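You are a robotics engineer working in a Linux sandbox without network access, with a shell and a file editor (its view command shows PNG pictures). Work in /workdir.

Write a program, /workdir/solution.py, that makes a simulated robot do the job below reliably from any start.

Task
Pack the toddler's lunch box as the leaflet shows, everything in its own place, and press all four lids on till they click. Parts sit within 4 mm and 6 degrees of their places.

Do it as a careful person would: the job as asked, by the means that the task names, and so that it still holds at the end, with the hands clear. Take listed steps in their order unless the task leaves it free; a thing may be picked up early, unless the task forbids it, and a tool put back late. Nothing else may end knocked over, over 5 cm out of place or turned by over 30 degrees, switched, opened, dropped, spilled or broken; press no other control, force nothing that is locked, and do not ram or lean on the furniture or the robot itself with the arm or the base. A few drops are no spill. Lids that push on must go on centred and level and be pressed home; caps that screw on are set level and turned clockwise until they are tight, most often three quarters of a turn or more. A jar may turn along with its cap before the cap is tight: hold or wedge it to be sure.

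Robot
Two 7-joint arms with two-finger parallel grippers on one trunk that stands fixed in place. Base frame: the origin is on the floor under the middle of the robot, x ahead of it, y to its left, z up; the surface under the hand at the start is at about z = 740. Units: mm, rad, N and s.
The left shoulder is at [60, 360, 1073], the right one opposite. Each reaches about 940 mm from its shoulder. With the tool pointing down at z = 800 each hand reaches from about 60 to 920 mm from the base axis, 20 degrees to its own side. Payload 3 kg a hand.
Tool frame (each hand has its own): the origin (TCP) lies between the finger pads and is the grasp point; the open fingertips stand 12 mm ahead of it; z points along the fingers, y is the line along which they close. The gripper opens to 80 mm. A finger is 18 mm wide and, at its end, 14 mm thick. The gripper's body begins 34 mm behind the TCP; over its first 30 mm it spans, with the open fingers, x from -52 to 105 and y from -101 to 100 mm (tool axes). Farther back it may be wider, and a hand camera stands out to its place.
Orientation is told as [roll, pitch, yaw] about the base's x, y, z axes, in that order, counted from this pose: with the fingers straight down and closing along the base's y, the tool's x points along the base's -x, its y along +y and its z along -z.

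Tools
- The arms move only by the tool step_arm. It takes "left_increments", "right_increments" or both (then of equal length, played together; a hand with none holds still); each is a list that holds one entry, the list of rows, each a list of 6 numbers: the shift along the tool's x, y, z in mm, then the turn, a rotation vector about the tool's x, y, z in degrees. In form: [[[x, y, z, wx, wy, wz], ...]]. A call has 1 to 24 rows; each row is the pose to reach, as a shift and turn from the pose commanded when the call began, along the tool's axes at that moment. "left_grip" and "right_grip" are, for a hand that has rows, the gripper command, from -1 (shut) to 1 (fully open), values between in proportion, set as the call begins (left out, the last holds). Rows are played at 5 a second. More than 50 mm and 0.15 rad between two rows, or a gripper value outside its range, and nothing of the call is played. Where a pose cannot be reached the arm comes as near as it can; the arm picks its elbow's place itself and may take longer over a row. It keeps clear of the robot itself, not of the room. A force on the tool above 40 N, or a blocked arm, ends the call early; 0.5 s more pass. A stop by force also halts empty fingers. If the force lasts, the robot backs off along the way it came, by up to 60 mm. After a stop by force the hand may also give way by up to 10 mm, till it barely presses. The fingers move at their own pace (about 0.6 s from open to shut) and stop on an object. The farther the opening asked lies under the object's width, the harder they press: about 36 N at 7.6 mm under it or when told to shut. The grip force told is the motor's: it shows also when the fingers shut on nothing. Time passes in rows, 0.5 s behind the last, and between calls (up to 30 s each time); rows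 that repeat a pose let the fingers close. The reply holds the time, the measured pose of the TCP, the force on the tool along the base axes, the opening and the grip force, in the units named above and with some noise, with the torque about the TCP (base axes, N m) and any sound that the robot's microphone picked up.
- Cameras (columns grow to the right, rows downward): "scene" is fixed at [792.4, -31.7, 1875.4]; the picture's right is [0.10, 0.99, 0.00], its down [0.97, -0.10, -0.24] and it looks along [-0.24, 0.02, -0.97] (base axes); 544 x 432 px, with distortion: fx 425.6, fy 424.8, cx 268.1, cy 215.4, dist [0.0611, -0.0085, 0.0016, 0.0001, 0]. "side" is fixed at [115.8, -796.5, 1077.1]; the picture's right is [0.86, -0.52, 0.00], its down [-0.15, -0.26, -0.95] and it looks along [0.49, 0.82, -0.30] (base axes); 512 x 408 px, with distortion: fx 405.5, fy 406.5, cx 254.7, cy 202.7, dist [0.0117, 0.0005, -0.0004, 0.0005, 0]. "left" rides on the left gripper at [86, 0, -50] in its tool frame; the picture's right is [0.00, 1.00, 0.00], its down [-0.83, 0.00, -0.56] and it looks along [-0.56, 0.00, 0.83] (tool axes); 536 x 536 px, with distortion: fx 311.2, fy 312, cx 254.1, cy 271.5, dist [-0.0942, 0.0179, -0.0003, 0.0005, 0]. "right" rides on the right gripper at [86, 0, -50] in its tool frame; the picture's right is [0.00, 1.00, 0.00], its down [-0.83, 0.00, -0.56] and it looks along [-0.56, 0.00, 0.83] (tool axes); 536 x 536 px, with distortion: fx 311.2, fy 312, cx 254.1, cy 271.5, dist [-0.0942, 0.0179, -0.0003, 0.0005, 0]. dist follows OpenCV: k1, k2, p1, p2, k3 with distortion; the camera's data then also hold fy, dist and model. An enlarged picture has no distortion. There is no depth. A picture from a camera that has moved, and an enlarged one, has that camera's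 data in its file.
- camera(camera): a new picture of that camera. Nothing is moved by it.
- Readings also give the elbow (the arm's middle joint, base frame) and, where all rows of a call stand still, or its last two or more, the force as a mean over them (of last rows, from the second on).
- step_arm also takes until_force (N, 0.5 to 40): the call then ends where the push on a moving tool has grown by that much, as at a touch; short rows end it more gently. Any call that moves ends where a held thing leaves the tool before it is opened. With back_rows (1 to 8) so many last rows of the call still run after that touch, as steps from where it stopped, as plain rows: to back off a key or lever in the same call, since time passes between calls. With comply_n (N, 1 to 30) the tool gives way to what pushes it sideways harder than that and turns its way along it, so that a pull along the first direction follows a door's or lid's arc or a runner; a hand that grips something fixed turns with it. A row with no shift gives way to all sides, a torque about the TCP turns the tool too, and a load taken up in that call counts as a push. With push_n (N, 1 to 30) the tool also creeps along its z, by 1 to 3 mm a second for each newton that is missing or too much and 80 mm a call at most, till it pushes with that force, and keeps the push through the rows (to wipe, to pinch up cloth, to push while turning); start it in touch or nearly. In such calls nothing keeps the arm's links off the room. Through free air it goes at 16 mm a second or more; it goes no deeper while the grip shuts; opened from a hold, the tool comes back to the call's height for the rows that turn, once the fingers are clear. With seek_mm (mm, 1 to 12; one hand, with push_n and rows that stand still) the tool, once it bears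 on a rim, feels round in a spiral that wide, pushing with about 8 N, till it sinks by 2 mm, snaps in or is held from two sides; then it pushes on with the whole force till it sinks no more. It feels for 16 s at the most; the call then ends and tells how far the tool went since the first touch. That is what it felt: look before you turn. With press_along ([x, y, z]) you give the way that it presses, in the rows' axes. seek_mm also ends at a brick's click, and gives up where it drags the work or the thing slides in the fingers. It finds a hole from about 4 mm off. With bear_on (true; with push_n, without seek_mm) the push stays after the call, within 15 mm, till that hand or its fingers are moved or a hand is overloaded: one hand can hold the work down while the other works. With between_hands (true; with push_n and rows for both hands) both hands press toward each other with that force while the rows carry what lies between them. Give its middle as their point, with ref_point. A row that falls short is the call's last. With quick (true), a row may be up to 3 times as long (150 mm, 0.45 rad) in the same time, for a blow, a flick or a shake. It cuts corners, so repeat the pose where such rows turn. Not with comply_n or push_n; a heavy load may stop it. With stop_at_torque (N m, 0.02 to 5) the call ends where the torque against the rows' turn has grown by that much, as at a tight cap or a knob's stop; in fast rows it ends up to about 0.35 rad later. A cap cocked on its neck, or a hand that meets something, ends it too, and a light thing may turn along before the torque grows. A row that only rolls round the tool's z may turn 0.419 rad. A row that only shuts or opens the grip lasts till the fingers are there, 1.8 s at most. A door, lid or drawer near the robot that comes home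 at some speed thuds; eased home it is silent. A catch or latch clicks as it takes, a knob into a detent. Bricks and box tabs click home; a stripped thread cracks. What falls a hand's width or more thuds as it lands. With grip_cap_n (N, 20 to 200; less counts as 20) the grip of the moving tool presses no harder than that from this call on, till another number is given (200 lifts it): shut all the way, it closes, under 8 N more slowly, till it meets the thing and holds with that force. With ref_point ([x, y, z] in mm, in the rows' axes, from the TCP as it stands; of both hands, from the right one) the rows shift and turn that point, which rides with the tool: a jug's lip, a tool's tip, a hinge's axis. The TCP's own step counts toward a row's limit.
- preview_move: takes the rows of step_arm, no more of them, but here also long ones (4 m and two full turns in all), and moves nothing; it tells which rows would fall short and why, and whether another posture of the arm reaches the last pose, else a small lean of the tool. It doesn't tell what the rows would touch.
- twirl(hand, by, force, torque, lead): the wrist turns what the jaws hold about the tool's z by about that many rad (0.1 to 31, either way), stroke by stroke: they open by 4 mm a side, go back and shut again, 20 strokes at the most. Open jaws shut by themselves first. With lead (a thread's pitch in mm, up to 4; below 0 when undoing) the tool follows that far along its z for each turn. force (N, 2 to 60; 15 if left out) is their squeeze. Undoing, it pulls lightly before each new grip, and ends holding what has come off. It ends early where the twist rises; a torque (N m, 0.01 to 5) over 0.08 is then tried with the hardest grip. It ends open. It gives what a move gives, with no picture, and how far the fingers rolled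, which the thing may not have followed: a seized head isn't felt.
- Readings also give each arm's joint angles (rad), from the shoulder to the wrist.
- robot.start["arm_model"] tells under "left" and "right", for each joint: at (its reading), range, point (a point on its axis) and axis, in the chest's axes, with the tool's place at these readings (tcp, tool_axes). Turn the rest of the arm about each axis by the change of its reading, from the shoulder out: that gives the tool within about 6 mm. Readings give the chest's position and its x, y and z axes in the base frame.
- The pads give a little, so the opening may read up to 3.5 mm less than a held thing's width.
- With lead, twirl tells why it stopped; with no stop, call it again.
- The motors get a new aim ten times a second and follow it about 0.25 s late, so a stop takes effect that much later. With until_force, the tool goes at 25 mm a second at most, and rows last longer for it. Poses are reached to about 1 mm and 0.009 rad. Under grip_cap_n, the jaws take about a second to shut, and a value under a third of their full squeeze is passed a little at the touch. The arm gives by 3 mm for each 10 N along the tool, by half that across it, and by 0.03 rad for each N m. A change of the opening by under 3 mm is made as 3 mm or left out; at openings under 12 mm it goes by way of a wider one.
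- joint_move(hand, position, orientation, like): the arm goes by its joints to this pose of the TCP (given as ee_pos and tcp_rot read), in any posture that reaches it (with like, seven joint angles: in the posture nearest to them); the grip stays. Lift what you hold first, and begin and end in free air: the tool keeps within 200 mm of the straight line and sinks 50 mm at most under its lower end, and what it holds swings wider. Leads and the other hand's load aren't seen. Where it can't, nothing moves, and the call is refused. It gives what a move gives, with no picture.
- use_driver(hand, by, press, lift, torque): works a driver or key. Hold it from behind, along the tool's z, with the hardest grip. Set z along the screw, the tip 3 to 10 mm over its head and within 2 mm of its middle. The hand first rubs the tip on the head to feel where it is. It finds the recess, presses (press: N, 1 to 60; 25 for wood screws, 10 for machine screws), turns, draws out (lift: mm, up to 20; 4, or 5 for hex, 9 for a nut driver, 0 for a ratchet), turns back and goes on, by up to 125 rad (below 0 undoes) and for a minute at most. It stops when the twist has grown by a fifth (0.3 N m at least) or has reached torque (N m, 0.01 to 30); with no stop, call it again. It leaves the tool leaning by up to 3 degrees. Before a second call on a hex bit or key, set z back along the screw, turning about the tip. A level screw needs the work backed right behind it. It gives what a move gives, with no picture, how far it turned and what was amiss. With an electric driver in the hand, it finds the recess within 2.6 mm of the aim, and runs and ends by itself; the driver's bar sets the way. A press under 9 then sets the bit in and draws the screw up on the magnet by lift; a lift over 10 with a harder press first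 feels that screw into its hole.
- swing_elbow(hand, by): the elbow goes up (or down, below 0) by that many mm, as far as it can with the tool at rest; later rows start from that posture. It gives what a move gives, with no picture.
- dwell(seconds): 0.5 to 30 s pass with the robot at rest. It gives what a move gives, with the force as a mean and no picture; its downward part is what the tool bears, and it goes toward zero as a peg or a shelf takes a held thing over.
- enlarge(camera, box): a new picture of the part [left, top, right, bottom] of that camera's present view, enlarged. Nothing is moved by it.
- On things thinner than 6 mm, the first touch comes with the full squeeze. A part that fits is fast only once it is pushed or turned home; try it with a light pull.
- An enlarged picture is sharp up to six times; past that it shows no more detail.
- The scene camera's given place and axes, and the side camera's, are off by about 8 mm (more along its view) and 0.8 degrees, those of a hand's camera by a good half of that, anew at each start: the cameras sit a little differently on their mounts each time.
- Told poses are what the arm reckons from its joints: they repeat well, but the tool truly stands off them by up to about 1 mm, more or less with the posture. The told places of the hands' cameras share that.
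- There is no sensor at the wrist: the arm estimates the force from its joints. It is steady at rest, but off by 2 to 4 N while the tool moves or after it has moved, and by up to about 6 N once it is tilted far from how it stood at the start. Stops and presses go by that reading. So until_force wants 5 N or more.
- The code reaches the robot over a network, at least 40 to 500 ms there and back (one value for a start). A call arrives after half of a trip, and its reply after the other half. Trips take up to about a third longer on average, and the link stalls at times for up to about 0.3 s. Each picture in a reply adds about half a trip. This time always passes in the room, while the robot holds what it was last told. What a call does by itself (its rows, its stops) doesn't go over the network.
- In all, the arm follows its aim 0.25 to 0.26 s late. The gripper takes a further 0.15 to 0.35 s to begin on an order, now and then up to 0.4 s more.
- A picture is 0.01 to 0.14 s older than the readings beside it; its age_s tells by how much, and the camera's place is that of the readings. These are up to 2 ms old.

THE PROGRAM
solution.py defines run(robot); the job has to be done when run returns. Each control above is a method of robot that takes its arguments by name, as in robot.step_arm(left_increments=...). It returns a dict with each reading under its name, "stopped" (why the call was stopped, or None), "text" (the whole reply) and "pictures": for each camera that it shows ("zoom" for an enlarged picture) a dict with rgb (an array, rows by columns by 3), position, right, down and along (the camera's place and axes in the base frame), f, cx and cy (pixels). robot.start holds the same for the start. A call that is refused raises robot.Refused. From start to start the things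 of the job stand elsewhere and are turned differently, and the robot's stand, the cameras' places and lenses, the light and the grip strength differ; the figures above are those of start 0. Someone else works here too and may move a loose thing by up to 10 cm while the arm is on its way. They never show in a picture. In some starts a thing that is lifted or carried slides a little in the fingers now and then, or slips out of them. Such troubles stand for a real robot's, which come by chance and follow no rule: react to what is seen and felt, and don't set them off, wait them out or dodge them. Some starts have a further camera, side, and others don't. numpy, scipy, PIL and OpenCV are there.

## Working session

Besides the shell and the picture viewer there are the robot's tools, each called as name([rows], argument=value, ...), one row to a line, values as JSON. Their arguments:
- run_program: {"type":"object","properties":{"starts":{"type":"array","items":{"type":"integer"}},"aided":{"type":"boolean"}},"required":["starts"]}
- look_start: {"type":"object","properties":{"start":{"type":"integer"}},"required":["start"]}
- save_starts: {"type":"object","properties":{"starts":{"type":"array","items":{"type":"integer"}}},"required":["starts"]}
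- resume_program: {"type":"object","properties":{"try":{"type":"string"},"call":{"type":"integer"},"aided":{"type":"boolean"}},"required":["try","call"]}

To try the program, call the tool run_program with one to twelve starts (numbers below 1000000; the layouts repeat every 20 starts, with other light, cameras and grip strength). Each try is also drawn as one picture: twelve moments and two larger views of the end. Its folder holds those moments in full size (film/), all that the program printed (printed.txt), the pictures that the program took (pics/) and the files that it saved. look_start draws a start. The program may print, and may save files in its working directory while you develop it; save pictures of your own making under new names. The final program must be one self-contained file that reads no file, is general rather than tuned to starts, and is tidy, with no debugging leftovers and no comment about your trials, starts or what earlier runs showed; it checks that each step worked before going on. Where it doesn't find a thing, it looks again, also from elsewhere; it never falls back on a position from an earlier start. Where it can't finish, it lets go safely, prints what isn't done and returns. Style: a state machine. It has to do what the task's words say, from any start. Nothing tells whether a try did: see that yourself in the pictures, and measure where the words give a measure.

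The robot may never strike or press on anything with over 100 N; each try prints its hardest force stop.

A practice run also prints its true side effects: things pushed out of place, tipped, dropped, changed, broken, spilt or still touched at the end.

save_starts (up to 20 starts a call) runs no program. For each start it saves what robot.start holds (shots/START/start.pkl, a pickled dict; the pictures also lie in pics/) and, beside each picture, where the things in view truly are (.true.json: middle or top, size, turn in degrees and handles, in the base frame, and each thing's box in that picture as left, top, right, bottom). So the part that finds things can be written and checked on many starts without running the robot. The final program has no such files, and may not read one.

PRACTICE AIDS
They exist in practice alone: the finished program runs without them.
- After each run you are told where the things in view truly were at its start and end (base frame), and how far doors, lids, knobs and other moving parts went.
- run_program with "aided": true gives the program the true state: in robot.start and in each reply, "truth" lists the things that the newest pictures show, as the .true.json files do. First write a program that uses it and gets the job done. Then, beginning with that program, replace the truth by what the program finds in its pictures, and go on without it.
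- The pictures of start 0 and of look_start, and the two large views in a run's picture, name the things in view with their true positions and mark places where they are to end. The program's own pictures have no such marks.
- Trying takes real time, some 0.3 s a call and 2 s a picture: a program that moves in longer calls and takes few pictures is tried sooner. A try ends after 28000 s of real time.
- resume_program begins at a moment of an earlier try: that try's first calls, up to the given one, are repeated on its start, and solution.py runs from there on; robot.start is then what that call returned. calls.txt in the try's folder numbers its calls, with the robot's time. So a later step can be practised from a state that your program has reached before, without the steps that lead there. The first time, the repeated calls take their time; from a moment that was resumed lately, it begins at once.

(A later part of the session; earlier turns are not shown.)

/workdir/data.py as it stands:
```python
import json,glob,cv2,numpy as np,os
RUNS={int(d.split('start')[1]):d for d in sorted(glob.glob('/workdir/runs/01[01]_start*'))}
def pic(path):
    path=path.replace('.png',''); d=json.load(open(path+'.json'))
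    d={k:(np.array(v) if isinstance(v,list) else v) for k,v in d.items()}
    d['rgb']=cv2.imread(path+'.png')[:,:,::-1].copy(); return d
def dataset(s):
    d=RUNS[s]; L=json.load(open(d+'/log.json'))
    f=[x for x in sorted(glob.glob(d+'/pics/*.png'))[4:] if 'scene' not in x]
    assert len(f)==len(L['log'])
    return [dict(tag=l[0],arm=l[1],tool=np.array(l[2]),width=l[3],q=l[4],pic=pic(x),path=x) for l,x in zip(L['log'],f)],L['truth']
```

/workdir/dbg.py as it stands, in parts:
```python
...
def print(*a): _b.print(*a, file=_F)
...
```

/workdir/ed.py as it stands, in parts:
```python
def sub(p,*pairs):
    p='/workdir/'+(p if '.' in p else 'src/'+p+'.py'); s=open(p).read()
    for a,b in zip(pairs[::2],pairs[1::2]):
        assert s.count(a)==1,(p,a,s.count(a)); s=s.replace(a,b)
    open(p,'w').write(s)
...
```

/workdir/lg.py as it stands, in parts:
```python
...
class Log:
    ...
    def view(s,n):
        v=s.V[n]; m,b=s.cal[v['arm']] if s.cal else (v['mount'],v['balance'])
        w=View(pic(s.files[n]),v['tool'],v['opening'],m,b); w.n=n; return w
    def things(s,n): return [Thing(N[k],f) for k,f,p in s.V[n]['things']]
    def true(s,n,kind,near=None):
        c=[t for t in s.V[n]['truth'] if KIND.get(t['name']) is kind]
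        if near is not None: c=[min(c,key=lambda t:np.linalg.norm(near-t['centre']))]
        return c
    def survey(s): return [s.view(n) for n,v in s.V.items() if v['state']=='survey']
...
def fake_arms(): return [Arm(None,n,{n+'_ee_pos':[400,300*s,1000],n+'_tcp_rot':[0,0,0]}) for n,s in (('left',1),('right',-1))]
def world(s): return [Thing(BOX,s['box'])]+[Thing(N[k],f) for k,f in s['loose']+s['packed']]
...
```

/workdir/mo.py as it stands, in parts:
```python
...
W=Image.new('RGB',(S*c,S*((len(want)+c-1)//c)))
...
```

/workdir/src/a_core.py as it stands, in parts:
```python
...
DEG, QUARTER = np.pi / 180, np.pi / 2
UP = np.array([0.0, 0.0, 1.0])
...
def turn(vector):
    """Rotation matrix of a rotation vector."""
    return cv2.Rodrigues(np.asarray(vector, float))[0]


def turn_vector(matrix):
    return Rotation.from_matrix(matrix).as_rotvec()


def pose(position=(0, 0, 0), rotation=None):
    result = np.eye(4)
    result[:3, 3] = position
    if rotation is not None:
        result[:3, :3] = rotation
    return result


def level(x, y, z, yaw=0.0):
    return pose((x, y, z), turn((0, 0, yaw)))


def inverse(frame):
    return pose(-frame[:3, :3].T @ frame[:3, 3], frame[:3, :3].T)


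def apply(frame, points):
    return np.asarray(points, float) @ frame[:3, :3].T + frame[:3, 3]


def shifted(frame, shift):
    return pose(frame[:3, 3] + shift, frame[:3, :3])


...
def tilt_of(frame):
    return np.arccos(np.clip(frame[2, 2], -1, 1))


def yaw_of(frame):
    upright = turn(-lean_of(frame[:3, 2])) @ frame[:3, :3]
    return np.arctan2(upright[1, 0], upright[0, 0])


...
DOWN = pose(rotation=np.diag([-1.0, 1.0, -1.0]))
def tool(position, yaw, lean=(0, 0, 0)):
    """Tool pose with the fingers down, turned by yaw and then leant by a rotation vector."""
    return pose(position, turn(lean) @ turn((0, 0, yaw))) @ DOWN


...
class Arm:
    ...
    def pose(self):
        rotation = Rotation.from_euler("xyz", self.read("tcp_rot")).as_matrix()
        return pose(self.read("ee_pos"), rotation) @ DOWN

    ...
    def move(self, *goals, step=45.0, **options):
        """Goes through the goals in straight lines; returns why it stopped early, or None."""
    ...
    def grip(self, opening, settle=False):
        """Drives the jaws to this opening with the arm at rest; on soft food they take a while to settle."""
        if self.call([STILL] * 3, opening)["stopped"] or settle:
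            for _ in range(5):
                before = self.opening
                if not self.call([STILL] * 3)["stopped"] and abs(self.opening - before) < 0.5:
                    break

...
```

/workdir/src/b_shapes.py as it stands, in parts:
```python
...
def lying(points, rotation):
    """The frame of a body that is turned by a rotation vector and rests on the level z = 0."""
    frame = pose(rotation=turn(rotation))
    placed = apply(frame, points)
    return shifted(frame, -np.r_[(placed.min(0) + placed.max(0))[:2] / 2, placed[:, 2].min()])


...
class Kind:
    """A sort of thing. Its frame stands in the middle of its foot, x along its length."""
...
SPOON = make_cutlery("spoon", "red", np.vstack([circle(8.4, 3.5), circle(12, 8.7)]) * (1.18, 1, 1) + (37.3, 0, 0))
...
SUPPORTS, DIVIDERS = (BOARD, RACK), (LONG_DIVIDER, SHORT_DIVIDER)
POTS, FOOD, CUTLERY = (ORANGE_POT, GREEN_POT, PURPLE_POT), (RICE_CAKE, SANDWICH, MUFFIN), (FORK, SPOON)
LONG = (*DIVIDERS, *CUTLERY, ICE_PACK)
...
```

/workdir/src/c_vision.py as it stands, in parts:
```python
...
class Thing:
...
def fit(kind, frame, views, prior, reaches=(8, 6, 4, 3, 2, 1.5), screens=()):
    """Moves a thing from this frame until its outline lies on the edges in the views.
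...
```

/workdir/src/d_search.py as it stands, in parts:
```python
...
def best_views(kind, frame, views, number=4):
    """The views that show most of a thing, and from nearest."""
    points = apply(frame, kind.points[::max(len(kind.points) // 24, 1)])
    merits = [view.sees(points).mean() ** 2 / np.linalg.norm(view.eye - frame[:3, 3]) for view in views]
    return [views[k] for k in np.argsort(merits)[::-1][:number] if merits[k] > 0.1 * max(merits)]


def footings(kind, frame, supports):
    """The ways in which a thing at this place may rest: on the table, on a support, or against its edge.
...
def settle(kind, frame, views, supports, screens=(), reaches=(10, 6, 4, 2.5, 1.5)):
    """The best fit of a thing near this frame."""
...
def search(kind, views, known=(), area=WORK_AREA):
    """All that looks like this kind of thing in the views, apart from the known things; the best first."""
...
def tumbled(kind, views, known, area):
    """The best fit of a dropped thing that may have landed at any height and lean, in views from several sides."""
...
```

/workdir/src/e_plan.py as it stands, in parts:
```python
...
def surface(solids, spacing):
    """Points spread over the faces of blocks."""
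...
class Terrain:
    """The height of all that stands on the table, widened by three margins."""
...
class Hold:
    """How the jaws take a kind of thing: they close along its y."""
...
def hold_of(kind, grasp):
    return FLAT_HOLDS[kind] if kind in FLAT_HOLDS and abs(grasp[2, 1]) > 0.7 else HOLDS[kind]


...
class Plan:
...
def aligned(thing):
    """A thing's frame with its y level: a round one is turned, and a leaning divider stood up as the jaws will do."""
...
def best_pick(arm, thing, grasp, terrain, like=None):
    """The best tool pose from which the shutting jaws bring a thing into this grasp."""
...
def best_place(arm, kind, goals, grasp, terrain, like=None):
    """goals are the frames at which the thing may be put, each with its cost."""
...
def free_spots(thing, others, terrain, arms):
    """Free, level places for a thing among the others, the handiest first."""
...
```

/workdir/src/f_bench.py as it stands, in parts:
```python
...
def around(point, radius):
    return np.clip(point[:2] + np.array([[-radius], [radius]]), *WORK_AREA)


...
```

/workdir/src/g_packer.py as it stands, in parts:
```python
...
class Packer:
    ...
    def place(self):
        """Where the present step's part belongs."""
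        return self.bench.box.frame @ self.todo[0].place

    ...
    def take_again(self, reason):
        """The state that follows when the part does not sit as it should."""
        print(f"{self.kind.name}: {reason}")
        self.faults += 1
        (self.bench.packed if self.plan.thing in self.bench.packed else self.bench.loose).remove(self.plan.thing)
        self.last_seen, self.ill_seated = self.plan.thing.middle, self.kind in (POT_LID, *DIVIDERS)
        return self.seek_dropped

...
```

```bash
cd /workdir; grep -n -A14 "ice pack: emulated" runs/068_start331/dbg.txt | cut -c1-200; grep -n -A45 "ice pack: emulated" runs/068_start337/dbg.txt | cut -c1-200; grep -n -A32 "ice pack: emulated" runs/068_start330/dbg.txt | cut -c1-200; cat mo.py; cat devlib.py
```

```text
219:ice pack: emulated drop 0.87 at [ 617.8 -194.4  873. ]
220-RECOVER ice pack #392 t875 cpu42 j3 0.2 0.0
221-    follow_box lunch box v400 s0.96 n224 d[-1.3  0.8 -0. ] a0.1 err[-0.5 -0.1 -0.7] y0.5 t0/0
222-  SEEK [(array([ 674.4, -189.6,  797.1]), 's0.92', True, 'err[-0.6 -0.6  0.1] y-1.6 t63/62')] find
223-FIND ice pack #402 t895 cpu44 j3 0.2 0.3
224-ice pack: there is none that a hand can take
225-RECOVER ice pack #402 t895 cpu56 j3 0.2 0.3
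226-FIND ice pack #402 t895 cpu56 j3 0.2 0.3
227-ice pack: there is none that a hand can take
228-RECOVER ice pack #421 t952 cpu57 j3 0.4 0.4
229-FIND ice pack #421 t952 cpu57 j3 0.4 0.4
230-    follow_box lunch box v425 s0.96 n229 d[ 0.3 -0.4 -0.1] a0.0 err[-0.3 -0.5 -0.8] y0.5 t0/0
231-ice pack: there is none that a hand can take
232-RECOVER ice pack #427 t967 cpu69 j3 0.4 0.8
233-FIND ice pack #427 t967 cpu69 j3 0.4 0.8
209:ice pack: emulated drop 0.96 at [ 579.9 -152.4  869.4]
210-RECOVER ice pack #384 t768 cpu45 j3 0.4 0.2
211-    follow_box lunch box v392 s0.71 n110 d[ 0.1 -0.2  0.1] a0.1 err[ 0.2 -0.3 -0.6] y0.1 t0/0
212-  SEEK [(array([ 587.3, -151.7,  796. ]), 's0.79', True, 'err[ 0.3 -0.7 -2. ] y2.0 t75/55')] find
213-FIND ice pack #394 t786 cpu48 j3 0.0 0.2
214-  plan left c78 at[ 587.3 -151.7  796. ] pick t16 c18 o65 l1.0 g(-43,p90) place z771 fall0 VIA [556.1 336.1 760.2]
215-    relocate ice pack v397 s0.78 n87 d[-0.1 -0.3  0.2] a0.1 err[ 0.2 -0.9 -1.8] y1.9 t75/55
216-    relocate ice pack v397 s0.96 n90 d[0.4 0.5 1.7] a16.8 err[ 0.8 -0.1 -0.3] y1.3 t58/55
217-ice pack: there is none that a hand can take
218-RECOVER ice pack #397 t801 cpu57 j3 0.3 0.2
219-FIND ice pack #397 t801 cpu57 j3 0.3 0.2
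220-     #407 unwind
221-ice pack: there is none that a hand can take
222-RECOVER ice pack #415 t840 cpu58 j3 0.3 0.6
223-FIND ice pack #415 t840 cpu58 j3 0.3 0.6
224-    follow_box lunch box v419 s1.00 n224 d[-0.4  0.7  0.1] a0.0 err[-0.2  0.4 -0.6] y0.1 t0/0
225-ice pack: there is none that a hand can take
226-RECOVER ice pack #421 t853 cpu65 j3 0.3 1.0
227-FIND ice pack #421 t853 cpu65 j3 0.3 1.0
228-     #424 unwind
229-ice pack: there is none that a hand can take
230-RECOVER ice pack #441 t898 cpu66 j3 0.4 0.4
231-FIND ice pack #441 t898 cpu66 j3 0.4 0.4
232-    follow_box lunch box v445 s1.00 n226 d[ 0.2 -0.  -0. ] a0.0 err[-0.   0.4 -0.7] y0.1 t0/0
233-ice pack: there is none that a hand can take
234-RECOVER ice pack #447 t911 cpu72 j3 0.4 0.7
235-FIND ice pack #447 t911 cpu72 j3 0.4 0.7
236-     #459 unwind
237-ice pack: there is none that a hand can take
238-RECOVER ice pack #467 t955 cpu73 j3 0.3 0.8
239-FIND ice pack #467 t955 cpu73 j3 0.3 0.8
240-    follow_box lunch box v472 s1.00 n224 d[-0.2 -0.1 -0. ] a0.0 err[-0.2  0.3 -0.7] y0.1 t0/0
241-ice pack: there is none that a hand can take
242-RECOVER ice pack #474 t971 cpu79 j3 0.3 1.0
243-FIND ice pack #474 t971 cpu79 j3 0.3 1.0
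244-     #477 unwind
245-ice pack: there is none that a hand can take
246-RECOVER ice pack #494 t1017 cpu80 j3 0.4 0.3
247-FIND ice pack #494 t1017 cpu80 j3 0.4 0.3
248-    follow_box lunch box v498 s1.00 n225 d[ 0.2  0.2 -0.1] a0.0 err[-0.   0.5 -0.7] y0.1 t0/0
249-ice pack: there is none that a hand can take
250-RECOVER ice pack #500 t1030 cpu87 j3 0.4 0.5
251-FIND ice pack #500 t1030 cpu87 j3 0.4 0.5
252-     #512 unwind
253-ice pack: there is none that a hand can take
254-Not done: ice pack, box lid
250:ice pack: emulated drop 0.43 at [ 734.2 -191.   877.7]
251-RECOVER ice pack #466 t987 cpu59 j3 0.1 0.1
252-    follow_box lunch box v474 s1.00 n184 d[-1.3  1.7 -0.3] a0.0 err[ 0.3  0.5 -0.9] y-0.0 t0/0
253-  SEEK [(array([ 861. , -138.4,  749.5]), 's1.00', True, 'err[ 1.  -0.4 -0.5] y0.1 t89/90')] find
254-FIND ice pack #476 t1006 cpu61 j3 0.1 0.3
255-  plan right c85 at[ 861.  -138.4  749.5] pick t16 c21 o65 l0.0 g(-46,p90) place z771 fall0 VIA [616.1 143.9 760.2]
256-    relocate ice pack v478 s1.00 n88 d[-0.5  0.3  0.3] a0.0 err[ 0.4 -0.  -0.3] y0.1 t89/90
257-    close_in ice pack v480 s0.61 n89 d[-0.2 -0.3  0.4] a0.0 err[ 0.2 -0.4  0.2] y0.1 t89/90
258-    grasp #483 w46.2/29.9
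259-    load_in_hand ice pack v486 s0.37 n83 d[-0.9  0.8  0.3] a3.5 err[ 0.4 -0.3  0.3] y-1.5 t87/95
260-    load_in_hand ice pack v486 s0.42 n83 d[-1.5  1.1  3.4] a3.8 err[-0.1 -0.   0.4] y-0.8 t86/95
261-    load_in_hand ice pack v486 s0.42 n83 d[-1.5  1.1  8.4] a3.8 err[-0.1  0.   0.4] y-0.8 t86/95
262-    load_in_hand ice pack v486 s0.42 n83 d[ 1.1  4.1 15. ] a14.4 err[-0.3  0.1  0.4] y-0.5 t86/95
263-    load_in_hand ice pack v486 s0.34 n84 d[-1.5 -0.8 -4.1] a11.4 err[ 0.8 -0.9  3.1] y-5.1 t87/95
264-    load_in_hand ice pack v486 s0.57 n34 d[1.5 3.2 1.1] a3.0 err[ -5.2  -6.1 -24.1] y25.5 t90/95
265-    load_in_hand ice pack v486 s0.40 n65 d[-0.6 -0.6 -6.2] a14.4 err[ 0.4 -2.  13.9] y-17.9 t87/95
266-    lower #490 d[0.5 0.6 1.3] w46.2/29.5
267-FIND ice pack #492 t1051 cpu71 j3 0.1 0.0
268-ice pack: there is none that a hand can take
269-RECOVER ice pack #492 t1051 cpu90 j3 0.1 0.0
270-FIND ice pack #492 t1051 cpu90 j3 0.1 0.0
271-ice pack: there is none that a hand can take
272-RECOVER ice pack #510 t1108 cpu91 j3 0.2 0.2
273-FIND ice pack #510 t1108 cpu91 j3 0.2 0.2
274-     #512 unwind
275-  plan left c61 at[600.6 158.  760.6] pick t48 c18 o65 l0.0 g(50,p90) place z859 fall0 VIA [583.9 256.1 809.3]
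276-    relocate ice pack v521 s0.96 n83 d[-0.3  0.5 -0.1] a0.2 err[ 1.3 -1.6  0.5] y0.1 t87/90
277-    relocate ice pack v521 s1.00 n82 d[-0.4  0.5 -0.8] a2.6 err[ 1.2 -1.5 -0.2] y1.2 t89/90
278-    close_in ice pack v523 s1.00 n83 d[-0.2 -0.5  0. ] a0.0 err[ 0.9 -2.  -0.2] y1.2 t89/90
279-    grasp #526 w45.8/34.9
280-    load_in_hand ice pack v529 s0.97 n77 d[-0.5 -1.  -0.1] a0.9 err[ 0.2 -2.  -0.2] y-55.0 t91/91
281-     #533 l [593.9 235.  858.6] F[-0.1  0.9  2. ] w45.8/34.2 row 6 (left hand): the force on the tool changed by as much as w 
282-    lower #533 d[ 0.7  0.3 -0.7] w45.8/34.2
"""mo.py RUNDIR n n ...: montage of the views with these call numbers"""
import sys,glob,pickle
from PIL import Image,ImageDraw
d='/workdir/runs/'+sys.argv[1]; L=pickle.load(open(d+'/log.pkl','rb'))
ns=sorted([v['n'] for v in L['views']]+list(L.get('zooms') or []))
F=[f for f in sorted(glob.glob(d+'/pics/*.png')) if '/000_' not in f]
want=[int(a) for a in sys.argv[2:]]; S=400; c=min(3,len(want))
W=Image.new('RGB',(S*c,S*((len(want)+c-1)//c)))
for i,n in enumerate(want):
    im=Image.open(F[ns.index(n)]).resize((S,S)); ImageDraw.Draw(im).text((5,5),str(n),fill='red'); W.paste(im,(S*(i%c),S*(i//c)))
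W.save('/workdir/a.png')
import numpy as np, cv2, json
from scipy.spatial.transform import Rotation as Rot
R0=np.diag([-1.,1.,-1.])
def ori(yaw=0,pitch=0,roll=0):
    return Rot.from_euler('xyz',[roll,pitch,yaw],degrees=True).as_matrix()@R0
class D:
    def __init__(s,robot):
        s.r=robot; s.last=dict(robot.start)
    def up(s,r):
        s.last.update({k:v for k,v in r.items()}); return r
    def pose(s,h):
        return np.array(s.last[h+'_ee_pos'],float),Rot.from_euler('xyz',s.last[h+'_tcp_rot']).as_matrix()@R0
    def go(s,h,p=None,R=None,grip=None,step=40,hold=1,v=None,**kw):
        for it in range(5):
            p0,Ra=s.pose(h)
            p1=p0 if p is None else np.array(p,float); R1=Ra if R is None else R
            d=Ra.T@(p1-p0); w=Rot.from_matrix(Ra.T@R1).as_rotvec()
            n=max(1,int(np.ceil(max(np.linalg.norm(d)/step,np.linalg.norm(w)/0.14))))
            rows=[list(map(float,np.r_[d*k/n,np.degrees(w)*k/n])) for k in range(1,n+1)]
            more=len(rows)+hold>24
            rows=(rows+[rows[-1]]*hold)[:24]
            a={h+'_increments':[rows]}; a.update(kw)
            if grip is not None: a[h+'_grip']=float(np.clip(grip/40-1,-1,1))
            r=s.up(s.r.step_arm(**a))
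            if r['stopped'] or not more: break
        extra=[l for l in r['text'].split('\n') if not l.startswith(('left_','right_','chest','clock')) and 'joints allow' not in l and not l.startswith('stopped')]
        if v or extra or r['stopped']: print(v or '',np.round(p1,1),'->',r[h+'_ee_pos'],'F',r[h+'_ft_force'],'w',r[h+'_grip_width'],r[h+'_grip_force'],(r['stopped'] or '')[:60],extra or '')
        return r
    def truth(s,name):
        return [t for t in s.last['truth'] if t['name']==name]
    def zoom_at(s,cam,P,half):
        pic=s.r.camera(camera=cam)['pictures'][cam]
        return pic
def project(pic,P):
    q=np.array([pic['right'],pic['down'],pic['along']])@(np.array(P,float)-pic['position'])
    K=np.array([[pic['f'],0,pic['cx']],[0,pic.get('fy',pic['f']),pic['cy']],[0,0,1.]])
    return cv2.projectPoints(q.reshape(1,1,3),np.zeros(3),np.zeros(3),K,np.array(pic.get('dist',np.zeros(5)),float))[0].ravel(),q[2]
def campic(d,h):
    s=d.r.start; pic=dict(s['pictures'][h]); p0=np.array(s[h+'_ee_pos']); Ra=Rot.from_euler('xyz',s[h+'_tcp_rot']).as_matrix()@R0
    p,R=d.pose(h); T=R@Ra.T
    pic['position']=p+T@(pic['position']-p0)
    for k in ('right','down','along'): pic[k]=T@pic[k]
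    return pic
def zoom(d,h,P,half):
    pic=campic(d,h) if h in('left','right') else d.r.start['pictures'][h]
    u,z=project(pic,P); r=half*pic['f']/z
    H,W=pic['rgb'].shape[:2]
    box=[int(max(0,u[0]-r)),int(max(0,u[1]-r)),int(min(W,u[0]+r)),int(min(H,u[1]+r))]
    return d.r.enlarge(camera=h,box=box)['pictures']['zoom']
def look(d,h,P,dist,yaw=0,pitch=0,grip=None,off=0):
    R=ori(yaw,pitch); a=np.radians(34+off)
    along=R@np.array([-np.sin(a),0,np.cos(a)])
    return d.go(h,np.array(P)-along*dist-R@np.array([86,0,-50]),R,grip=grip)

def tru(d,n,i=0): 
    t=[t for t in d.r.start['truth'] if t['name']==n][i]; return np.array(t['centre']),t['yaw']
def now(d,n):
    r=d.r.camera(camera='scene'); print('   NOW',[(t['name'],t['centre'],t['yaw'],t['tilt']) for t in r['truth'] if n in t['name']])
```

```bash
cd /workdir; python mo.py 068_start331 398 400 402; cp a.png b.png; python mo.py 068_start337 390 392 394;  python - <<'E'
from PIL import Image
a=Image.open('b.png'); b=Image.open('a.png'); W=Image.new('RGB',(1200,800)); W.paste(a,(0,0)); W.paste(b,(0,400)); W.save('a.png')
E
cat off.py | head -60; cat lg.py | head -40; cat src/a_core.py
```

```text
"""offline views of an unaided run"""
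import glob,json,numpy as np,cv2
from PIL import Image
exec(''.join(open(f).read() for f in sorted(glob.glob('/workdir/src/*.py'))))
np.set_printoptions(precision=2,suppress=True,linewidth=200)
class Run:
    def __init__(s,d,box):
        s.F={int(f.split('/')[-1][:3]):f for f in sorted(glob.glob('/workdir/runs/%s/pics/*.png'%d)) if '/000_' not in f}
        s.cal={}
        for arm in ('left','right'):
            ns=[n for n,f in s.F.items() if arm in f][:8]
            if arm=='left': ns=ns[1:]
            else: ns=ns[:7]
            s.cal[arm]=(np.zeros(6),np.ones(3)); V=[s.view(n) for n in ns]; bal=table_colour(V)
            for v in V: v.rebalance(bal)
            m,f=calibrate(V,level(*box[:2],TABLE,(box[2]+90)*DEG)); s.cal[arm]=(m,bal); print(arm,m,f.score)
    def view(s,n,opening=80):
        f=s.F[n]; j=json.load(open(f[:-3]+'json')); j['rgb']=np.array(Image.open(f).convert('RGB'))
        cam=pose(j['position'],np.array([j['right'],j['down'],j['along']]).T)
        loc=pose((86,0,-50),np.array([[0,1,0],[-.829,0,-.559],[-.559,0,.829]]).T)
        v=View(j,cam@inverse(loc),opening,*s.cal['left' if 'left' in f else 'right']); v.n=n; return v
def show(t): return '%s s%.2f n%d at%s tilt%.0f yaw%.0f low%.1f z-row%s'%(t.kind.name,t.score,t.seen,t.middle,tilt_of(t.frame)/DEG,yaw_of(t.frame)/DEG,apply(t.frame,t.kind.points)[:,2].min()-TABLE,t.frame[2,:3])
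def packed(boxf,n): return [Thing(BOX,boxf)]+[Thing(st.kind,boxf@st.place) for st in STEPS[:n]]
import glob,pickle,os,time,sys
exec(''.join(open(f).read() for f in sorted(glob.glob('/workdir/src/*.py'))))
from data import pic; from m import montage
np.set_printoptions(precision=1,suppress=True,linewidth=200)
_s=open('/workdir/vt.py').read(); exec(_s[_s.index('def draw'):_s.index('def boxtruth')]); exec(_s[_s.index('KIND={'):_s.index('def standing')])
N={k.name:k for k in KINDS}
class Log:
    def __init__(s,d):
        s.d=glob.glob('/workdir/runs/'+d+'*')[0]; z=pickle.load(open(s.d+'/log.pkl','rb'))
        s.V={v['n']:v for v in z['views']}; s.fits=z['fits']; s.snaps=z['snaps']; s.cal=None
        if s.snaps: s.cal=dict(zip(('left','right'),s.snaps[min(s.snaps)]['arms']))
        f=sorted(glob.glob(s.d+'/pics/*.png'),key=lambda x:int(os.path.basename(x).split('_')[0])); f=[x for x in f if not os.path.basename(x).startswith('000')]
        f=[x for x in f if 'zoom' not in x]; s.files=dict(zip(sorted(s.V),f[-len(s.V):])); s.Z=sorted(z.get('zooms') or {})
    def view(s,n):
        v=s.V[n]; m,b=s.cal[v['arm']] if s.cal else (v['mount'],v['balance'])
        w=View(pic(s.files[n]),v['tool'],v['opening'],m,b); w.n=n; return w
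    def things(s,n): return [Thing(N[k],f) for k,f,p in s.V[n]['things']]
    def true(s,n,kind,near=None):
        c=[t for t in s.V[n]['truth'] if KIND.get(t['name']) is kind]
        if near is not None: c=[min(c,key=lambda t:np.linalg.norm(near-t['centre']))]
        return c
    def survey(s): return [s.view(n) for n,v in s.V.items() if v['state']=='survey']
def plot(things,name,area=((300,-600),(1059,600)),k=0.9,marks=()):
    T=Terrain(things); h=T.heights[0].copy()
    for p in marks:
        q=(p[:,:2]-WORK_AREA[0]).astype(int).clip(0,np.array(h.shape)-1); h[q[:,0],q[:,1]]=200
    a=(np.array(area)-WORK_AREA[0]).astype(int); im=h[a[0,0]:a[1,0],a[0,1]:a[1,1]][::-1,::-1]
    im=cv2.applyColorMap(np.clip(im*3.5,0,255).astype(np.uint8),cv2.COLORMAP_TURBO)
    cv2.imwrite(name,cv2.resize(im,None,fx=k,fy=k,interpolation=cv2.INTER_NEAREST))
def fake_arms(): return [Arm(None,n,{n+'_ee_pos':[400,300*s,1000],n+'_tcp_rot':[0,0,0]}) for n,s in (('left',1),('right',-1))]
def world(s): return [Thing(BOX,s['box'])]+[Thing(N[k],f) for k,f in s['loose']+s['packed']]
def zoom(L,n):
    z=pickle.load(open(L.d+'/log.pkl','rb'))['zooms']; v=L.V[n-1]; m,b=(v['mount'],v['balance'])
    return View(z[n],v['tool'],v['opening'],m,b)
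"""Packs a toddler's lunch box as its leaflet shows, with two arms and their hand cameras.

The program is a state machine (class Packer). It calibrates both hand cameras on the box,
surveys the table, and takes each part through find, plan, grasp, carry, set, press and check.
Poses are 4 x 4 matrices in the base frame; lengths are in mm, angles in rad, forces in N.
"""
from contextlib import suppress
from copy import copy
from dataclasses import dataclass, field, replace
from functools import cached_property, lru_cache
from itertools import product

import cv2
import numpy as np
from scipy.spatial.transform import Rotation

TABLE = 740.0
DEG, QUARTER = np.pi / 180, np.pi / 2
UP = np.array([0.0, 0.0, 1.0])


# ----------------------------------------------------------------------------- geometry

def turn(vector):
    """Rotation matrix of a rotation vector."""
    return cv2.Rodrigues(np.asarray(vector, float))[0]


def turn_vector(matrix):
    return Rotation.from_matrix(matrix).as_rotvec()


def pose(position=(0, 0, 0), rotation=None):
    result = np.eye(4)
    result[:3, 3] = position
    if rotation is not None:
        result[:3, :3] = rotation
    return result


def level(x, y, z, yaw=0.0):
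    return pose((x, y, z), turn((0, 0, yaw)))


def inverse(frame):
    return pose(-frame[:3, :3].T @ frame[:3, 3], frame[:3, :3].T)


def apply(frame, points):
    return np.asarray(points, float) @ frame[:3, :3].T + frame[:3, 3]


def shifted(frame, shift):
    return pose(frame[:3, 3] + shift, frame[:3, :3])


def raised_to(frame, height):
    return shifted(frame, UP * (height - frame[2, 3]))


def unit(vector):
    return vector / (np.linalg.norm(vector, axis=-1, keepdims=True) + 1e-12)


def wrap(angle, period=2 * np.pi):
    return (angle + period / 2) % period - period / 2


def lean_of(axis):
    """The horizontal rotation vector that takes the vertical to this axis."""
    across = np.array([-axis[1], axis[0], 0.0])
    return unit(across) * np.arctan2(np.linalg.norm(across), axis[2])


def tilt_of(frame):
    return np.arccos(np.clip(frame[2, 2], -1, 1))


def yaw_of(frame):
    upright = turn(-lean_of(frame[:3, 2])) @ frame[:3, :3]
    return np.arctan2(upright[1, 0], upright[0, 0])


def gap(first, second):
    """Horizontal distance between two poses."""
    return np.linalg.norm(first[:2, 3] - second[:2, 3])


def angle_between(first, second):
    return np.arccos(np.clip((np.trace(first[:3, :3].T @ second[:3, :3]) - 1) / 2, -1, 1))


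def disc(radius):
    return cv2.getStructuringElement(cv2.MORPH_ELLIPSE, (2 * radius + 1,) * 2)


DOWN = pose(rotation=np.diag([-1.0, 1.0, -1.0]))


def tool(position, yaw, lean=(0, 0, 0)):
    """Tool pose with the fingers down, turned by yaw and then leant by a rotation vector."""
    return pose(position, turn(lean) @ turn((0, 0, yaw))) @ DOWN


# ----------------------------------------------------------------------------- arms

STILL = [0.0] * 6
FINGERTIP = 12.0            # ahead of the TCP
OUT_OF_REACH = "out of reach"


class Fault(Exception):
    """A step did not work; the state machine decides what follows."""


class Arm:
    """One arm: what it can reach, its straight moves and its gripper."""

    HAND, WRIST, UPPER_ARM, FOREARM = 207.0, 88.0, 327.0, 393.0
    SPAN, FOLDED = 715.0, 228.0     # the most and the least from shoulder to wrist
    ELBOW_ROOM = 290.0              # kept from the other hand's home

    def __init__(self, robot, name, readings):
        self.robot, self.name, self.readings = robot, name, readings
        self.side = 1 if name == "left" else -1
        self.shoulder = np.array([60.0, 360.0 * self.side, 1073.0])
        self.home = tool((380, 440 * self.side, 1060), 0)
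        self.mount, self.balance = np.zeros(6), np.ones(3)      # its camera's pose error and colour cast
        self.handicap = 0.0                                     # added to the cost of its plans
        self.clicked = False

    def read(self, key):
        return self.readings[f"{self.name}_{key}"]

    @property
    def pose(self):
        rotation = Rotation.from_euler("xyz", self.read("tcp_rot")).as_matrix()
        return pose(self.read("ee_pos"), rotation) @ DOWN

    @property
    def opening(self):
        return self.read("grip_width")

    @property
    def wound(self):
        """How far the upper arm has crept round its own axis."""
        return abs(self.read("joint angles")[2])

    def bearing(self, position):
        offset = position - self.shoulder
        return np.arctan2(offset[1], offset[0])

    def twist(self, frame):
        """The hand's turn from the middle of the last joint's range."""
        return wrap(yaw_of(frame @ DOWN) - self.bearing(frame[:3, 3]) + self.side * 45 * DEG)

    def reserve(self, frame):
        """How much farther the arm could stretch at this pose."""
        axis = frame[:3, 2]
        offset = frame[:3, 3] - self.HAND * axis - self.shoulder
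        along = offset @ axis
        across = np.sqrt(max(offset @ offset - along ** 2, 0))
        return self.SPAN - np.hypot(along, across - self.WRIST)

    def wrist_bend(self, frame):
        """About how far the hand is bent in from the line of the forearm."""
        offset = frame[:3, 3] - self.HAND * frame[:3, 2] - self.shoulder
        outward = unit(offset * (1, 1, 0))
        across, rise = offset @ outward - self.WRIST, offset[2]
        span = np.hypot(across, rise)
        opening = np.arccos(np.clip((self.FOREARM ** 2 + span ** 2 - self.UPPER_ARM ** 2) / (2 * self.FOREARM * span), -1, 1))
        return 78 * DEG + np.arctan2(rise, across) - opening - np.arcsin(frame[:3, 2] @ outward)

    def cramped(self, frame):
        """Whether the elbow would fold too far at this pose or straight above it."""
        nearest = raised_to(frame, max(frame[2, 3], self.shoulder[2] + self.HAND * frame[2, 2]))
        return self.reserve(nearest) > self.SPAN - self.FOLDED

    def reaches(self, frame):
        return (self.reserve(frame) > 0 and not self.cramped(frame) and abs(self.twist(frame)) < 157 * DEG
                and self.wrist_bend(frame) > -22 * DEG
                and np.linalg.norm(frame[:2, 3] * (1, -1) - self.home[:2, 3]) > self.ELBOW_ROOM)

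    def within_reach(self, frame):
        """The pose, moved towards the shoulder or away from it as far as need be."""
        inward = unit((self.shoulder - frame[:3, 3]) * (1, 1, 0)) * (-1 if self.cramped(frame) else 1)
        nearer = (shifted(frame, distance * inward) for distance in range(0, 300, 10))
        return next((near for near in nearer if self.reaches(near) and self.reserve(near) > 12), frame)

    def line(self, start, end, step):
        """Poses from start to end, turning the way that the last joint allows."""
        ends = []
        for frame in (start, end):
            yaw = self.twist(frame) + self.bearing(frame[:3, 3]) - self.side * 45 * DEG
            ends.append(np.r_[frame[:3, 3], yaw, lean_of(-frame[:3, 2])])
        change = ends[1] - ends[0]
        angle = abs(change[3]) + np.linalg.norm(change[4:])
        count = int(np.ceil(max(np.linalg.norm(change[:3]) / step, angle / 0.135, 1)))
        values = ends[0] + np.arange(1, count + 1)[:, None] / count * change
        return [tool(value[:3], value[3], value[4:]) for value in values]

    def rows(self, frames):
        steps = inverse(self.pose) @ np.array(frames)
        return [[*map(float, step[:3, 3]), *map(float, turn_vector(step[:3, :3]) / DEG)] for step in steps]

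    def call(self, rows, opening=None, **options):
        if opening is not None:
            options[f"{self.name}_grip"] = float(np.clip(opening / 40 - 1, -1, 1))
        reply = self.robot.step_arm(**{f"{self.name}_increments": [rows]}, **options)
        self.readings.update(reply)
        self.clicked |= "snap" in reply["text"].partition("heard")[2]
        return reply

    def move(self, *goals, step=45.0, **options):
        """Goes through the goals in straight lines; returns why it stopped early, or None."""
        frames, start = [], self.pose
        for goal in goals:
            frames += self.line(start, goal, step)
            start = goal
        frames.append(start)
        for first in range(0, len(frames), 24):
            reply = self.call(self.rows(frames[first:first + 24]), **options)
            if reply["stopped"]:
                return reply["stopped"]
            if OUT_OF_REACH in reply["text"] and np.linalg.norm(
                    self.pose[:3, 3] - frames[first:first + 24][-1][:3, 3]) > 3:
                return OUT_OF_REACH
        return None

    def grip(self, opening, settle=False):
        """Drives the jaws to this opening with the arm at rest; on soft food they take a while to settle."""
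        if self.call([STILL] * 3, opening)["stopped"] or settle:
            for _ in range(5):
                before = self.opening
                if not self.call([STILL] * 3)["stopped"] and abs(self.opening - before) < 0.5:
                    break

    def holds(self, soft=False):
        """Whether the jaws press on something. The press on soft food is faint, so it is felt several times."""
        for _ in range(4):
            if self.read("grip_force") > (0.5 if soft else 5) and self.opening > 1.5:
                return True
            self.readings.update(self.robot.dwell(seconds=0.5))
        return False

    def unwind(self):
        """Brings the joints back to their plain posture, with the hand at home."""
        plain = [0.25 * self.side, -0.7, 0.0, 2.73, 0.0, 1.1, 0.25 * self.side]
        with suppress(self.robot.Refused):
            self.readings.update(self.robot.joint_move(
                hand=self.name, position=self.home[:3, 3].tolist(), orientation=[0.0, 0.0, 0.0], like=plain))
```

View /workdir/a.png

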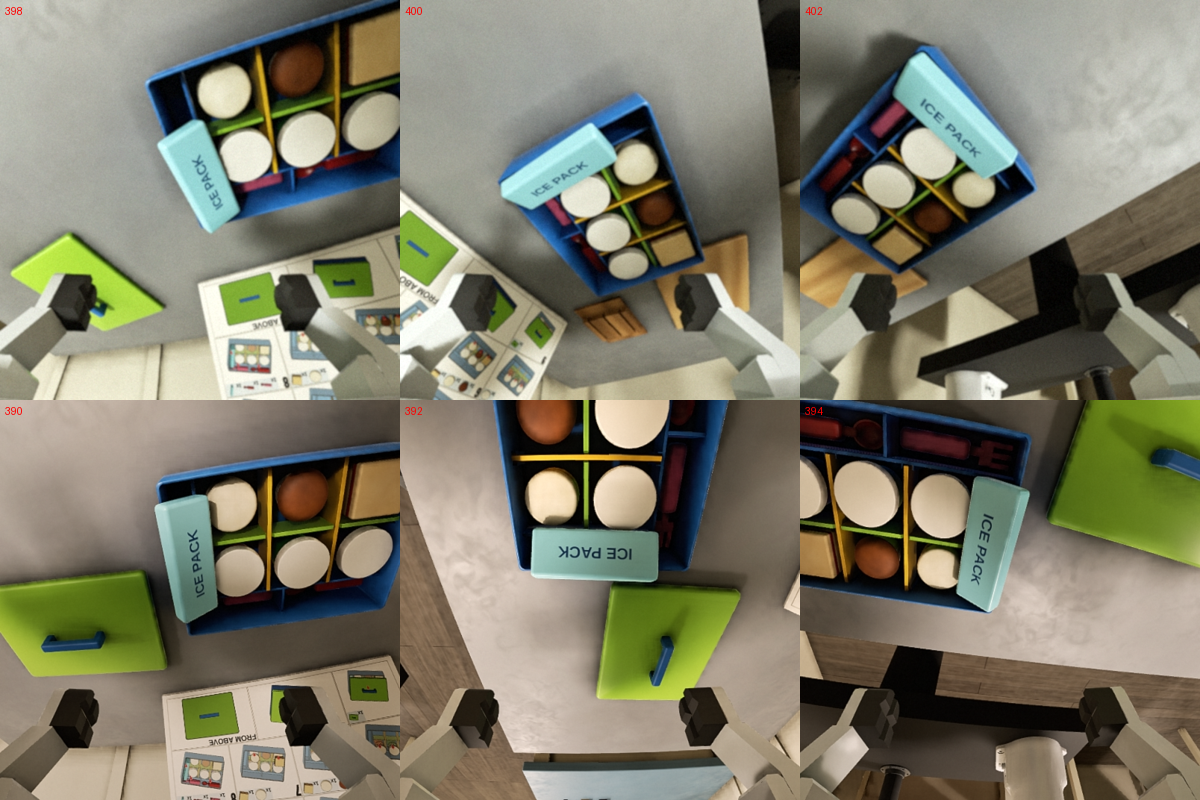

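```bash
cd /workdir; mkdir -p bak/src_0530 && cp src/* bak/src_0530/; cat ed.py; python - <<'E'
from ed import sub
sub('d_search','''    views = best_views(kind, frame, views)
    fits = [Thing(kind, frame)]
    for start, prior, handicap in footings(kind, frame, supports) if views else ():
        fits.append(fit(kind, start, views, prior, reaches, screens))
        fits[-1].score -= handicap
    return''','''    views = best_views(kind, frame, views)
    fits = [Thing(kind, frame)]
    for way_round in (frame, frame @ END_FOR_END)[:1 + (kind in CUTLERY)] if views else ():
        for start, prior, handicap in footings(kind, way_round, supports):
            fits.append(fit(kind, start, views, prior, reaches, screens))
            fits[-1].score -= handicap
    return''')
sub('b_shapes','''ICE_PACK = Kind(''','''END_FOR_END = level(-42, 0, 0, np.pi)       # leaves the handle where it is, with the head at its other end
ICE_PACK = Kind(''')
sub('e_plan','''    onward: "Plan" = None       # of the hand that takes it over

    @property
    def hold(self):
        return hold_of(self.thing.kind, self.grasp)

    def adapt_pick(self, terrain):
        """Brings the pick up to date; returns whether it is still much the same."""
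        old, self.pick = self.pick, best_pick(self.arm, self.thing, self.grasp, terrain, self.pick.tool)
''','''    onward: "Plan" = None       # of the hand that takes it over
    pinch: Hold = None          # the makeshift hold, if it is one

    @property
    def hold(self):
        return self.pinch or hold_of(self.thing.kind, self.grasp)

    def adapt_pick(self, terrain):
        """Brings the pick up to date; returns whether it is still much the same."""
        old, self.pick = self.pick, best_pick(self.arm, self.thing, self.grasp, terrain, self.pick.tool, self.pinch)
''')
sub('e_plan','''def best_pick(arm, thing, grasp, terrain, like=None):
    """The best tool pose from which the shutting jaws bring a thing into this grasp."""
    hold, frame, options = hold_of(thing.kind, grasp), aligned(thing), []
''','''def best_pick(arm, thing, grasp, terrain, like=None, pinch=None):
    """The best tool pose from which the shutting jaws bring a thing into this grasp."""
    hold, frame, options = pinch or hold_of(thing.kind, grasp), thing.frame if pinch else aligned(thing), []
''')
sub('e_plan','''BACK, ASIDE = pose(''','''def pinches(kind):
    """All grasps in which the pads meet a long thing at opposite faces or edges, each with its Hold."""
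    points = surface(kind.solids, 3.0)
    for offset, roll in product(np.arange(points[:, 0].min() + 7, points[:, 0].max() - 6, 9), np.arange(36) * 10 * DEG):
        across = pose((offset, 0, 0), turn((roll, 0, 0)))
        cut = apply(inverse(across), points[abs(points[:, 0] - offset) < 2])
        if len(cut):
            sides = cut[cut[:, 1] < cut[:, 1].min() + 0.2], cut[cut[:, 1] > cut[:, 1].max() - 0.2]
            contacts = np.array([side[side[:, 2].argmax()] for side in sides]) * (0, 1, 1)
            _, width, stagger = np.ptp(contacts, axis=0)
            for pitch, flip in product(range(-75, 76, 15), (0, np.pi)) if stagger < min(10, 0.45 * width) else ():
                pads = across @ pose(contacts.mean(0), turn((0, pitch * DEG, 0))) @ level(0, 0, 0, flip) @ DOWN
                yield pads, Hold(0, width, 0, spare=7 - stagger / 2)


def plucking(arms, things, thing):
    """The Plan for a long thing that lies too awry for its proper holds, or None.

    It is pinched where it sticks out, and put down at a free spot leaning as it does.
    """
    kind, others = thing.kind, [other for other in things if other is not thing]
    terrain, without = Terrain(things), Terrain(others)
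    leaning = lying(kind.points, turn_vector(turn((0, 0, -np.arctan2(*thing.frame[1::-1, 0]))) @ thing.frame[:3, :3]))
    goals = [(spot @ leaning, 0.0) for spot in free_spots(thing, others, without, arms)]
    plans = []
    for arm, (grasp, pinch) in product(arms, pinches(kind)):
        pick = best_pick(arm, thing, grasp, terrain, pinch=pinch)
        plans.append(Plan(pick.cost + arm.handicap + 0.2 * abs(grasp[0, 3]), arm, thing, grasp, pick, None, pinch=pinch))
    for plan in sorted((plan for plan in plans if plan.cost < np.inf and goals), key=lambda plan: plan.cost):
        plan.place = best_place(plan.arm, kind, goals, plan.grasp, without)
        if plan.place.cost < np.inf:
            return replace(plan, spot=plan.place.tool @ inverse(plan.grasp))
    return None


BACK, ASIDE = pose(''')
sub('g_packer','''        return self.approach if self.plan else self.draw_clear
''','''        return self.approach if self.plan else self.improvise

    def improvise(self):
        """A long part that has been dropped and offers no proper hold is pinched out, to be taken anew."""
        bench = self.bench
        plans = (plucking(bench.arms, bench.things, thing) for thing in self.candidates if thing.perched and self.kind in LONG)
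        self.plan = next(filter(None, plans), None)
        return self.approach if self.plan else self.draw_clear
''')
sub('g_packer','''        if self.kind in DIVIDERS and self.plan.spot is not None:
            return self.regrip
''','''        if self.plan.pinch:
            return self.release
        if self.kind in DIVIDERS and self.plan.spot is not None:
            return self.regrip
''')
sub('g_packer','''        arm.grip(plan.place.opening + 14 * left.overturned)
''','''        arm.grip(plan.hold.release + 14 * (left.overturned or bool(plan.pinch)))
''')
sub('g_packer','''        arm.move(shifted(arm.pose, UP * 45), step=12)
        if righted''','''        arm.move(shifted(arm.pose, UP * 45), step=12)
        if plan.pinch:
            return self.take_again("it has been laid aside")
        if righted''')
E
grep -n "place.opening" src/*; cat > q1.py <<'E'
from lg import *
import time
L=Log('068_start336')
V=L.survey(); s=L.snaps[355]; W=world(s)
sp=[t for t in W if t.kind is SPOON][0]; print(sp.middle, yaw_of(sp.frame)/DEG)
oth=[t for t in world(L.snaps[32]) if t.kind is not SPOON]
for t in search(SPOON,V,oth)[:4]: print(t.middle,yaw_of(t.frame)/DEG,t.score,t.seen)
t=settle(SPOON,sp.frame,[L.view(358)],[x for x in W if x.kind in SUPPORTS]); print(t.middle,yaw_of(t.frame)/DEG,t.score)
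for d,n in (('068_start336',384),('068_start331',402),('068_start337',421)):
    L=Log(d); k=[k for k in sorted(L.snaps) if k>=n]
    for n in k:
        W=world(L.snaps[n]); kind=SPOON if '336' in d else ICE_PACK
        c=[t for t in W if t.kind is kind]
        if not c:
            continue
        t0=time.time(); p=plucking(fake_arms(),W,c[0]); 
        print(d,n,c[0].middle,tilt_of(c[0].frame)/DEG,'%.1fs'%(time.time()-t0), p and (p.arm.name,p.cost,p.grasp[:3,3],p.pinch.width,p.pick.opening,p.pick.fall,p.pick.tool[:3,3],p.pick.tool[:3,2].round(2)*100,p.spot[:3,3],p.place.fall))
        break
E
python q1.py
```

```text
def sub(p,*pairs):
    p='/workdir/'+(p if '.' in p else 'src/'+p+'.py'); s=open(p).read()
    for a,b in zip(pairs[::2],pairs[1::2]):
        assert s.count(a)==1,(p,a,s.count(a)); s=s.replace(a,b)
    open(p,'w').write(s)
def cut(p,a,b,new):
    p='/workdir/'+(p if '.' in p else 'src/'+p+'.py'); s=open(p).read(); i=s.index(a); j=s.index(b,i+1) if b else len(s)
    open(p,'w').write(s[:i]+new+s[j:])
[526.3 124.1 747.9] 12.689308939751777
[526.3 124.1 747.9] 12.689308939751777 0.8143143919405873 213
[486.  114.3 749.9] -167.81939609652144 0.7674458066843943 287
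[489.8 115.5 747.8] 12.584800909060776 0.4432400984556547 287
[522.8 123.3 747.8] -168.19329447778446 0.46870893177449563 213
[484.4 114.2 753.2] -167.37294684680208 0.8902594167987505
```

```bash
cd /workdir; cat > q1.py <<'E'
from lg import *
import time
L=Log('068_start336')
s=L.snaps[355]; W=world(s)
sp=[t for t in W if t.kind is SPOON][0]
for fr in (sp.frame, sp.frame@END_FOR_END):
    for st,pr,h in footings(SPOON,fr,[x for x in W if x.kind in SUPPORTS]):
        t=fit(SPOON,st,[L.view(358)],pr,(6,4,2.5,1.5)); print(t.middle,tilt_of(t.frame)/DEG,t.score,t.seen,h)
print(L.true(358,SPOON))
cases=[]
for d,ns,kind in (('068_start336',(380,382,384),SPOON),('068_start331',(398,400,402),ICE_PACK),('068_start337',(417,419,421),ICE_PACK)):
    L=Log(d); W=L.things(ns[-1]); V=[L.view(n) for n in ns]
    tr=L.true(ns[1],kind)[0]
    t=tumbled(kind,V,W,around(np.array(tr['centre']),170)); W.append(t); cases.append((d,[(x.kind.name,x.frame) for x in W]))
    t0=time.time(); p=plucking(fake_arms(),W,t); 
    print(d,t.middle,tilt_of(t.frame)/DEG,'%.1fs'%(time.time()-t0), p and (p.arm.name,p.cost,p.grasp[:3,3],p.pinch.width,p.pick.opening,p.pick.fall,p.pick.tool[:3,3],p.pick.tool[:3,2].round(2)*100,p.spot[:3,3],p.place.fall))
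pickle.dump(cases,open('awry.pkl','wb'))
E
python q1.py
```

```text
[522.8 122.8 752.8] 6.585640028664346 0.6520090801520394 77 0.03
[527.3 123.6 747.8] 0.0031437404135749914 0.6538103076980099 77 0.0
[485.9 114.5 754.9] 5.326840071878779 0.7801233158522362 74 0.03
[486.4 114.5 747.8] 0.0031199126199781204 0.8702582252025605 75 0.0
[{'name': 'chunky spoon', 'centre': [487.0, 116.0, 748.0], 'size': [105.0, 23.0, 16.0], 'yaw': -167.0, 'tilt': 0, 'foot_top_z': [740.0, 756.0]}]
068_start336 [709.4 104.5 783.5] 39.481735468917286 0.6s ('left', np.float64(11.425025743406415), array([45. ,  0. ,  8.7]), np.float64(24.0), np.float64(43.0), 0, array([708.3, 138.6, 812.8]), array([   1.,  -10., -100.]), array([575. , 325.2, 781.7]), 0)
068_start331 [ 674.4 -189.6  797.1] 62.5258086632108 0.7s ('right', np.float64(12.978718787336426), array([46.9,  0. , 22.8]), np.float64(49.59075841257041), np.float64(68.59075841257041), 0, array([ 627.8, -194. ,  799.7]), array([  -6.,    4., -100.]), array([ 665.3, -306.1,  750.6]), 0)
068_start337 [ 587.  -150.5  797.9] 55.85884611150001 0.8s ('left', np.float64(11.258462753506397), array([-25.1,  -0. ,  22.8]), np.float64(49.59075841257041), np.float64(68.59075841257041), 0, array([ 561.9, -149.8,  797.5]), array([   2.,   -7., -100.]), array([553.5, 333.2, 758.1]), 0)
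```

```bash
cd /workdir; cat build.sh; cat hk_any.txt; cat hk1.txt; python - <<'E'
from ed import sub
sub('d_search','''        if -6 < beyond < max(kind.size[:2]) / 2 + 8 and kind.size[0] < 150:
''','''        nearest = (abs(apply(inverse(support.frame) @ frame, kind.points)[:, :2]) - half).max(1).min()
        if beyond > -6 and nearest < 8 and kind.size[0] < 150:
''')
E
grep -n "FIND" runs/068_start337/dbg.txt | tail -12 | head -4; grep -c . runs/068_start331/calls.txt; sed -n 400,404p runs/068_start331/calls.txt | cut -c1-150
```

```text
#!/bin/bash
# build.sh [final | resume RUNDIR CALL]
cd /workdir
cat src/*.py > solution.py
if [ "$1" != final ]; then
  if [ "$1" = resume ]; then python -c "
import pickle;z=pickle.load(open('runs/$2/log.pkl','rb'))['snaps'];print('RESUME=(%r,%d)'%(pickle.dumps(z[$3]).hex(),$3))" >> solution.py; fi
  cat dbg.py >> solution.py
fi
python -c "import runpy;runpy.run_path('solution.py')" && wc -l solution.py
PRE='''
import random
rnd=random.Random(int(P.robot.start['left_ee_pos'][0]*10))
_carry=Packer.carry; done=[]
DROP={1:(0.2,1.0),2:(0.3,1.0)}
def carry(s):
    n=len(s.todo)
    if n in DROP and n not in done and s.plan.spot is None:
        done.append(n); a=s.arm; frac=rnd.uniform(*DROP[n])
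        b.rise(a,s.load)
        corners=route(a, shifted(s.plan.place.tool,UP*12), a.opening, s.load, Terrain(b.things,RIM))
        fr=[f for p,q in zip([a.pose]+corners[:-2],corners[:-1]) for f in a.line(p,q,12)]; k=max(int(frac*len(fr))-6,0)
        a.move(*fr[:k+1:3]); w=a.opening; a.move(fr[min(k+8,len(fr)-1)],opening=w+12,step=30); a.grip(s.plan.hold.squeeze)
        raise Fault('emulated drop %.2f at %s'%(frac,a.pose[:3,3]))
    return _carry(s)
Packer.carry=carry
'''
HOOK='''
t=[t for t in b.loose if t.kind is SPOON][0]; b.loose.remove(t)
P.plan=Plan(0,b.arms[1],t,np.eye(4),Option(0,None,60),None); P.find_box=P.seek_dropped; P.last_seen=t.middle; P.todo=P.todo[:1]
_su=Bench.side_up
def su(s,arm,thing):
    _su(s,arm,thing); print('SIDE', [(round(f.roll/DEG), round(f.score,2), f.seen) for f in s.fits]); thing.frame=s.fits[2].frame
Bench.side_up=su
'''
190:FIND spoon #349 t692 cpu43 j3 0.5 0.4
204:FIND ice pack #371 t736 cpu44 j3 0.3 0.6
213:FIND ice pack #394 t786 cpu48 j3 0.0 0.2
219:FIND ice pack #397 t801 cpu57 j3 0.3 0.2
528
400 890.5 s camera
401 895.1 s step_arm
402 895.7 s camera
403 915.1 s step_arm
404 916.3 s step_arm
```

```bash
cd /workdir; ./build.sh resume 068_start331 402; cat > hk_seek.txt <<'E'
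HOOK='''
P.last_seen=np.array(SEEN,float); P.faults=1
'''
E
echo "SEEN=(674,-190,797)" >> solution.py; cat hk_seek.txt >> solution.py
```

```text
2356 solution.py
```

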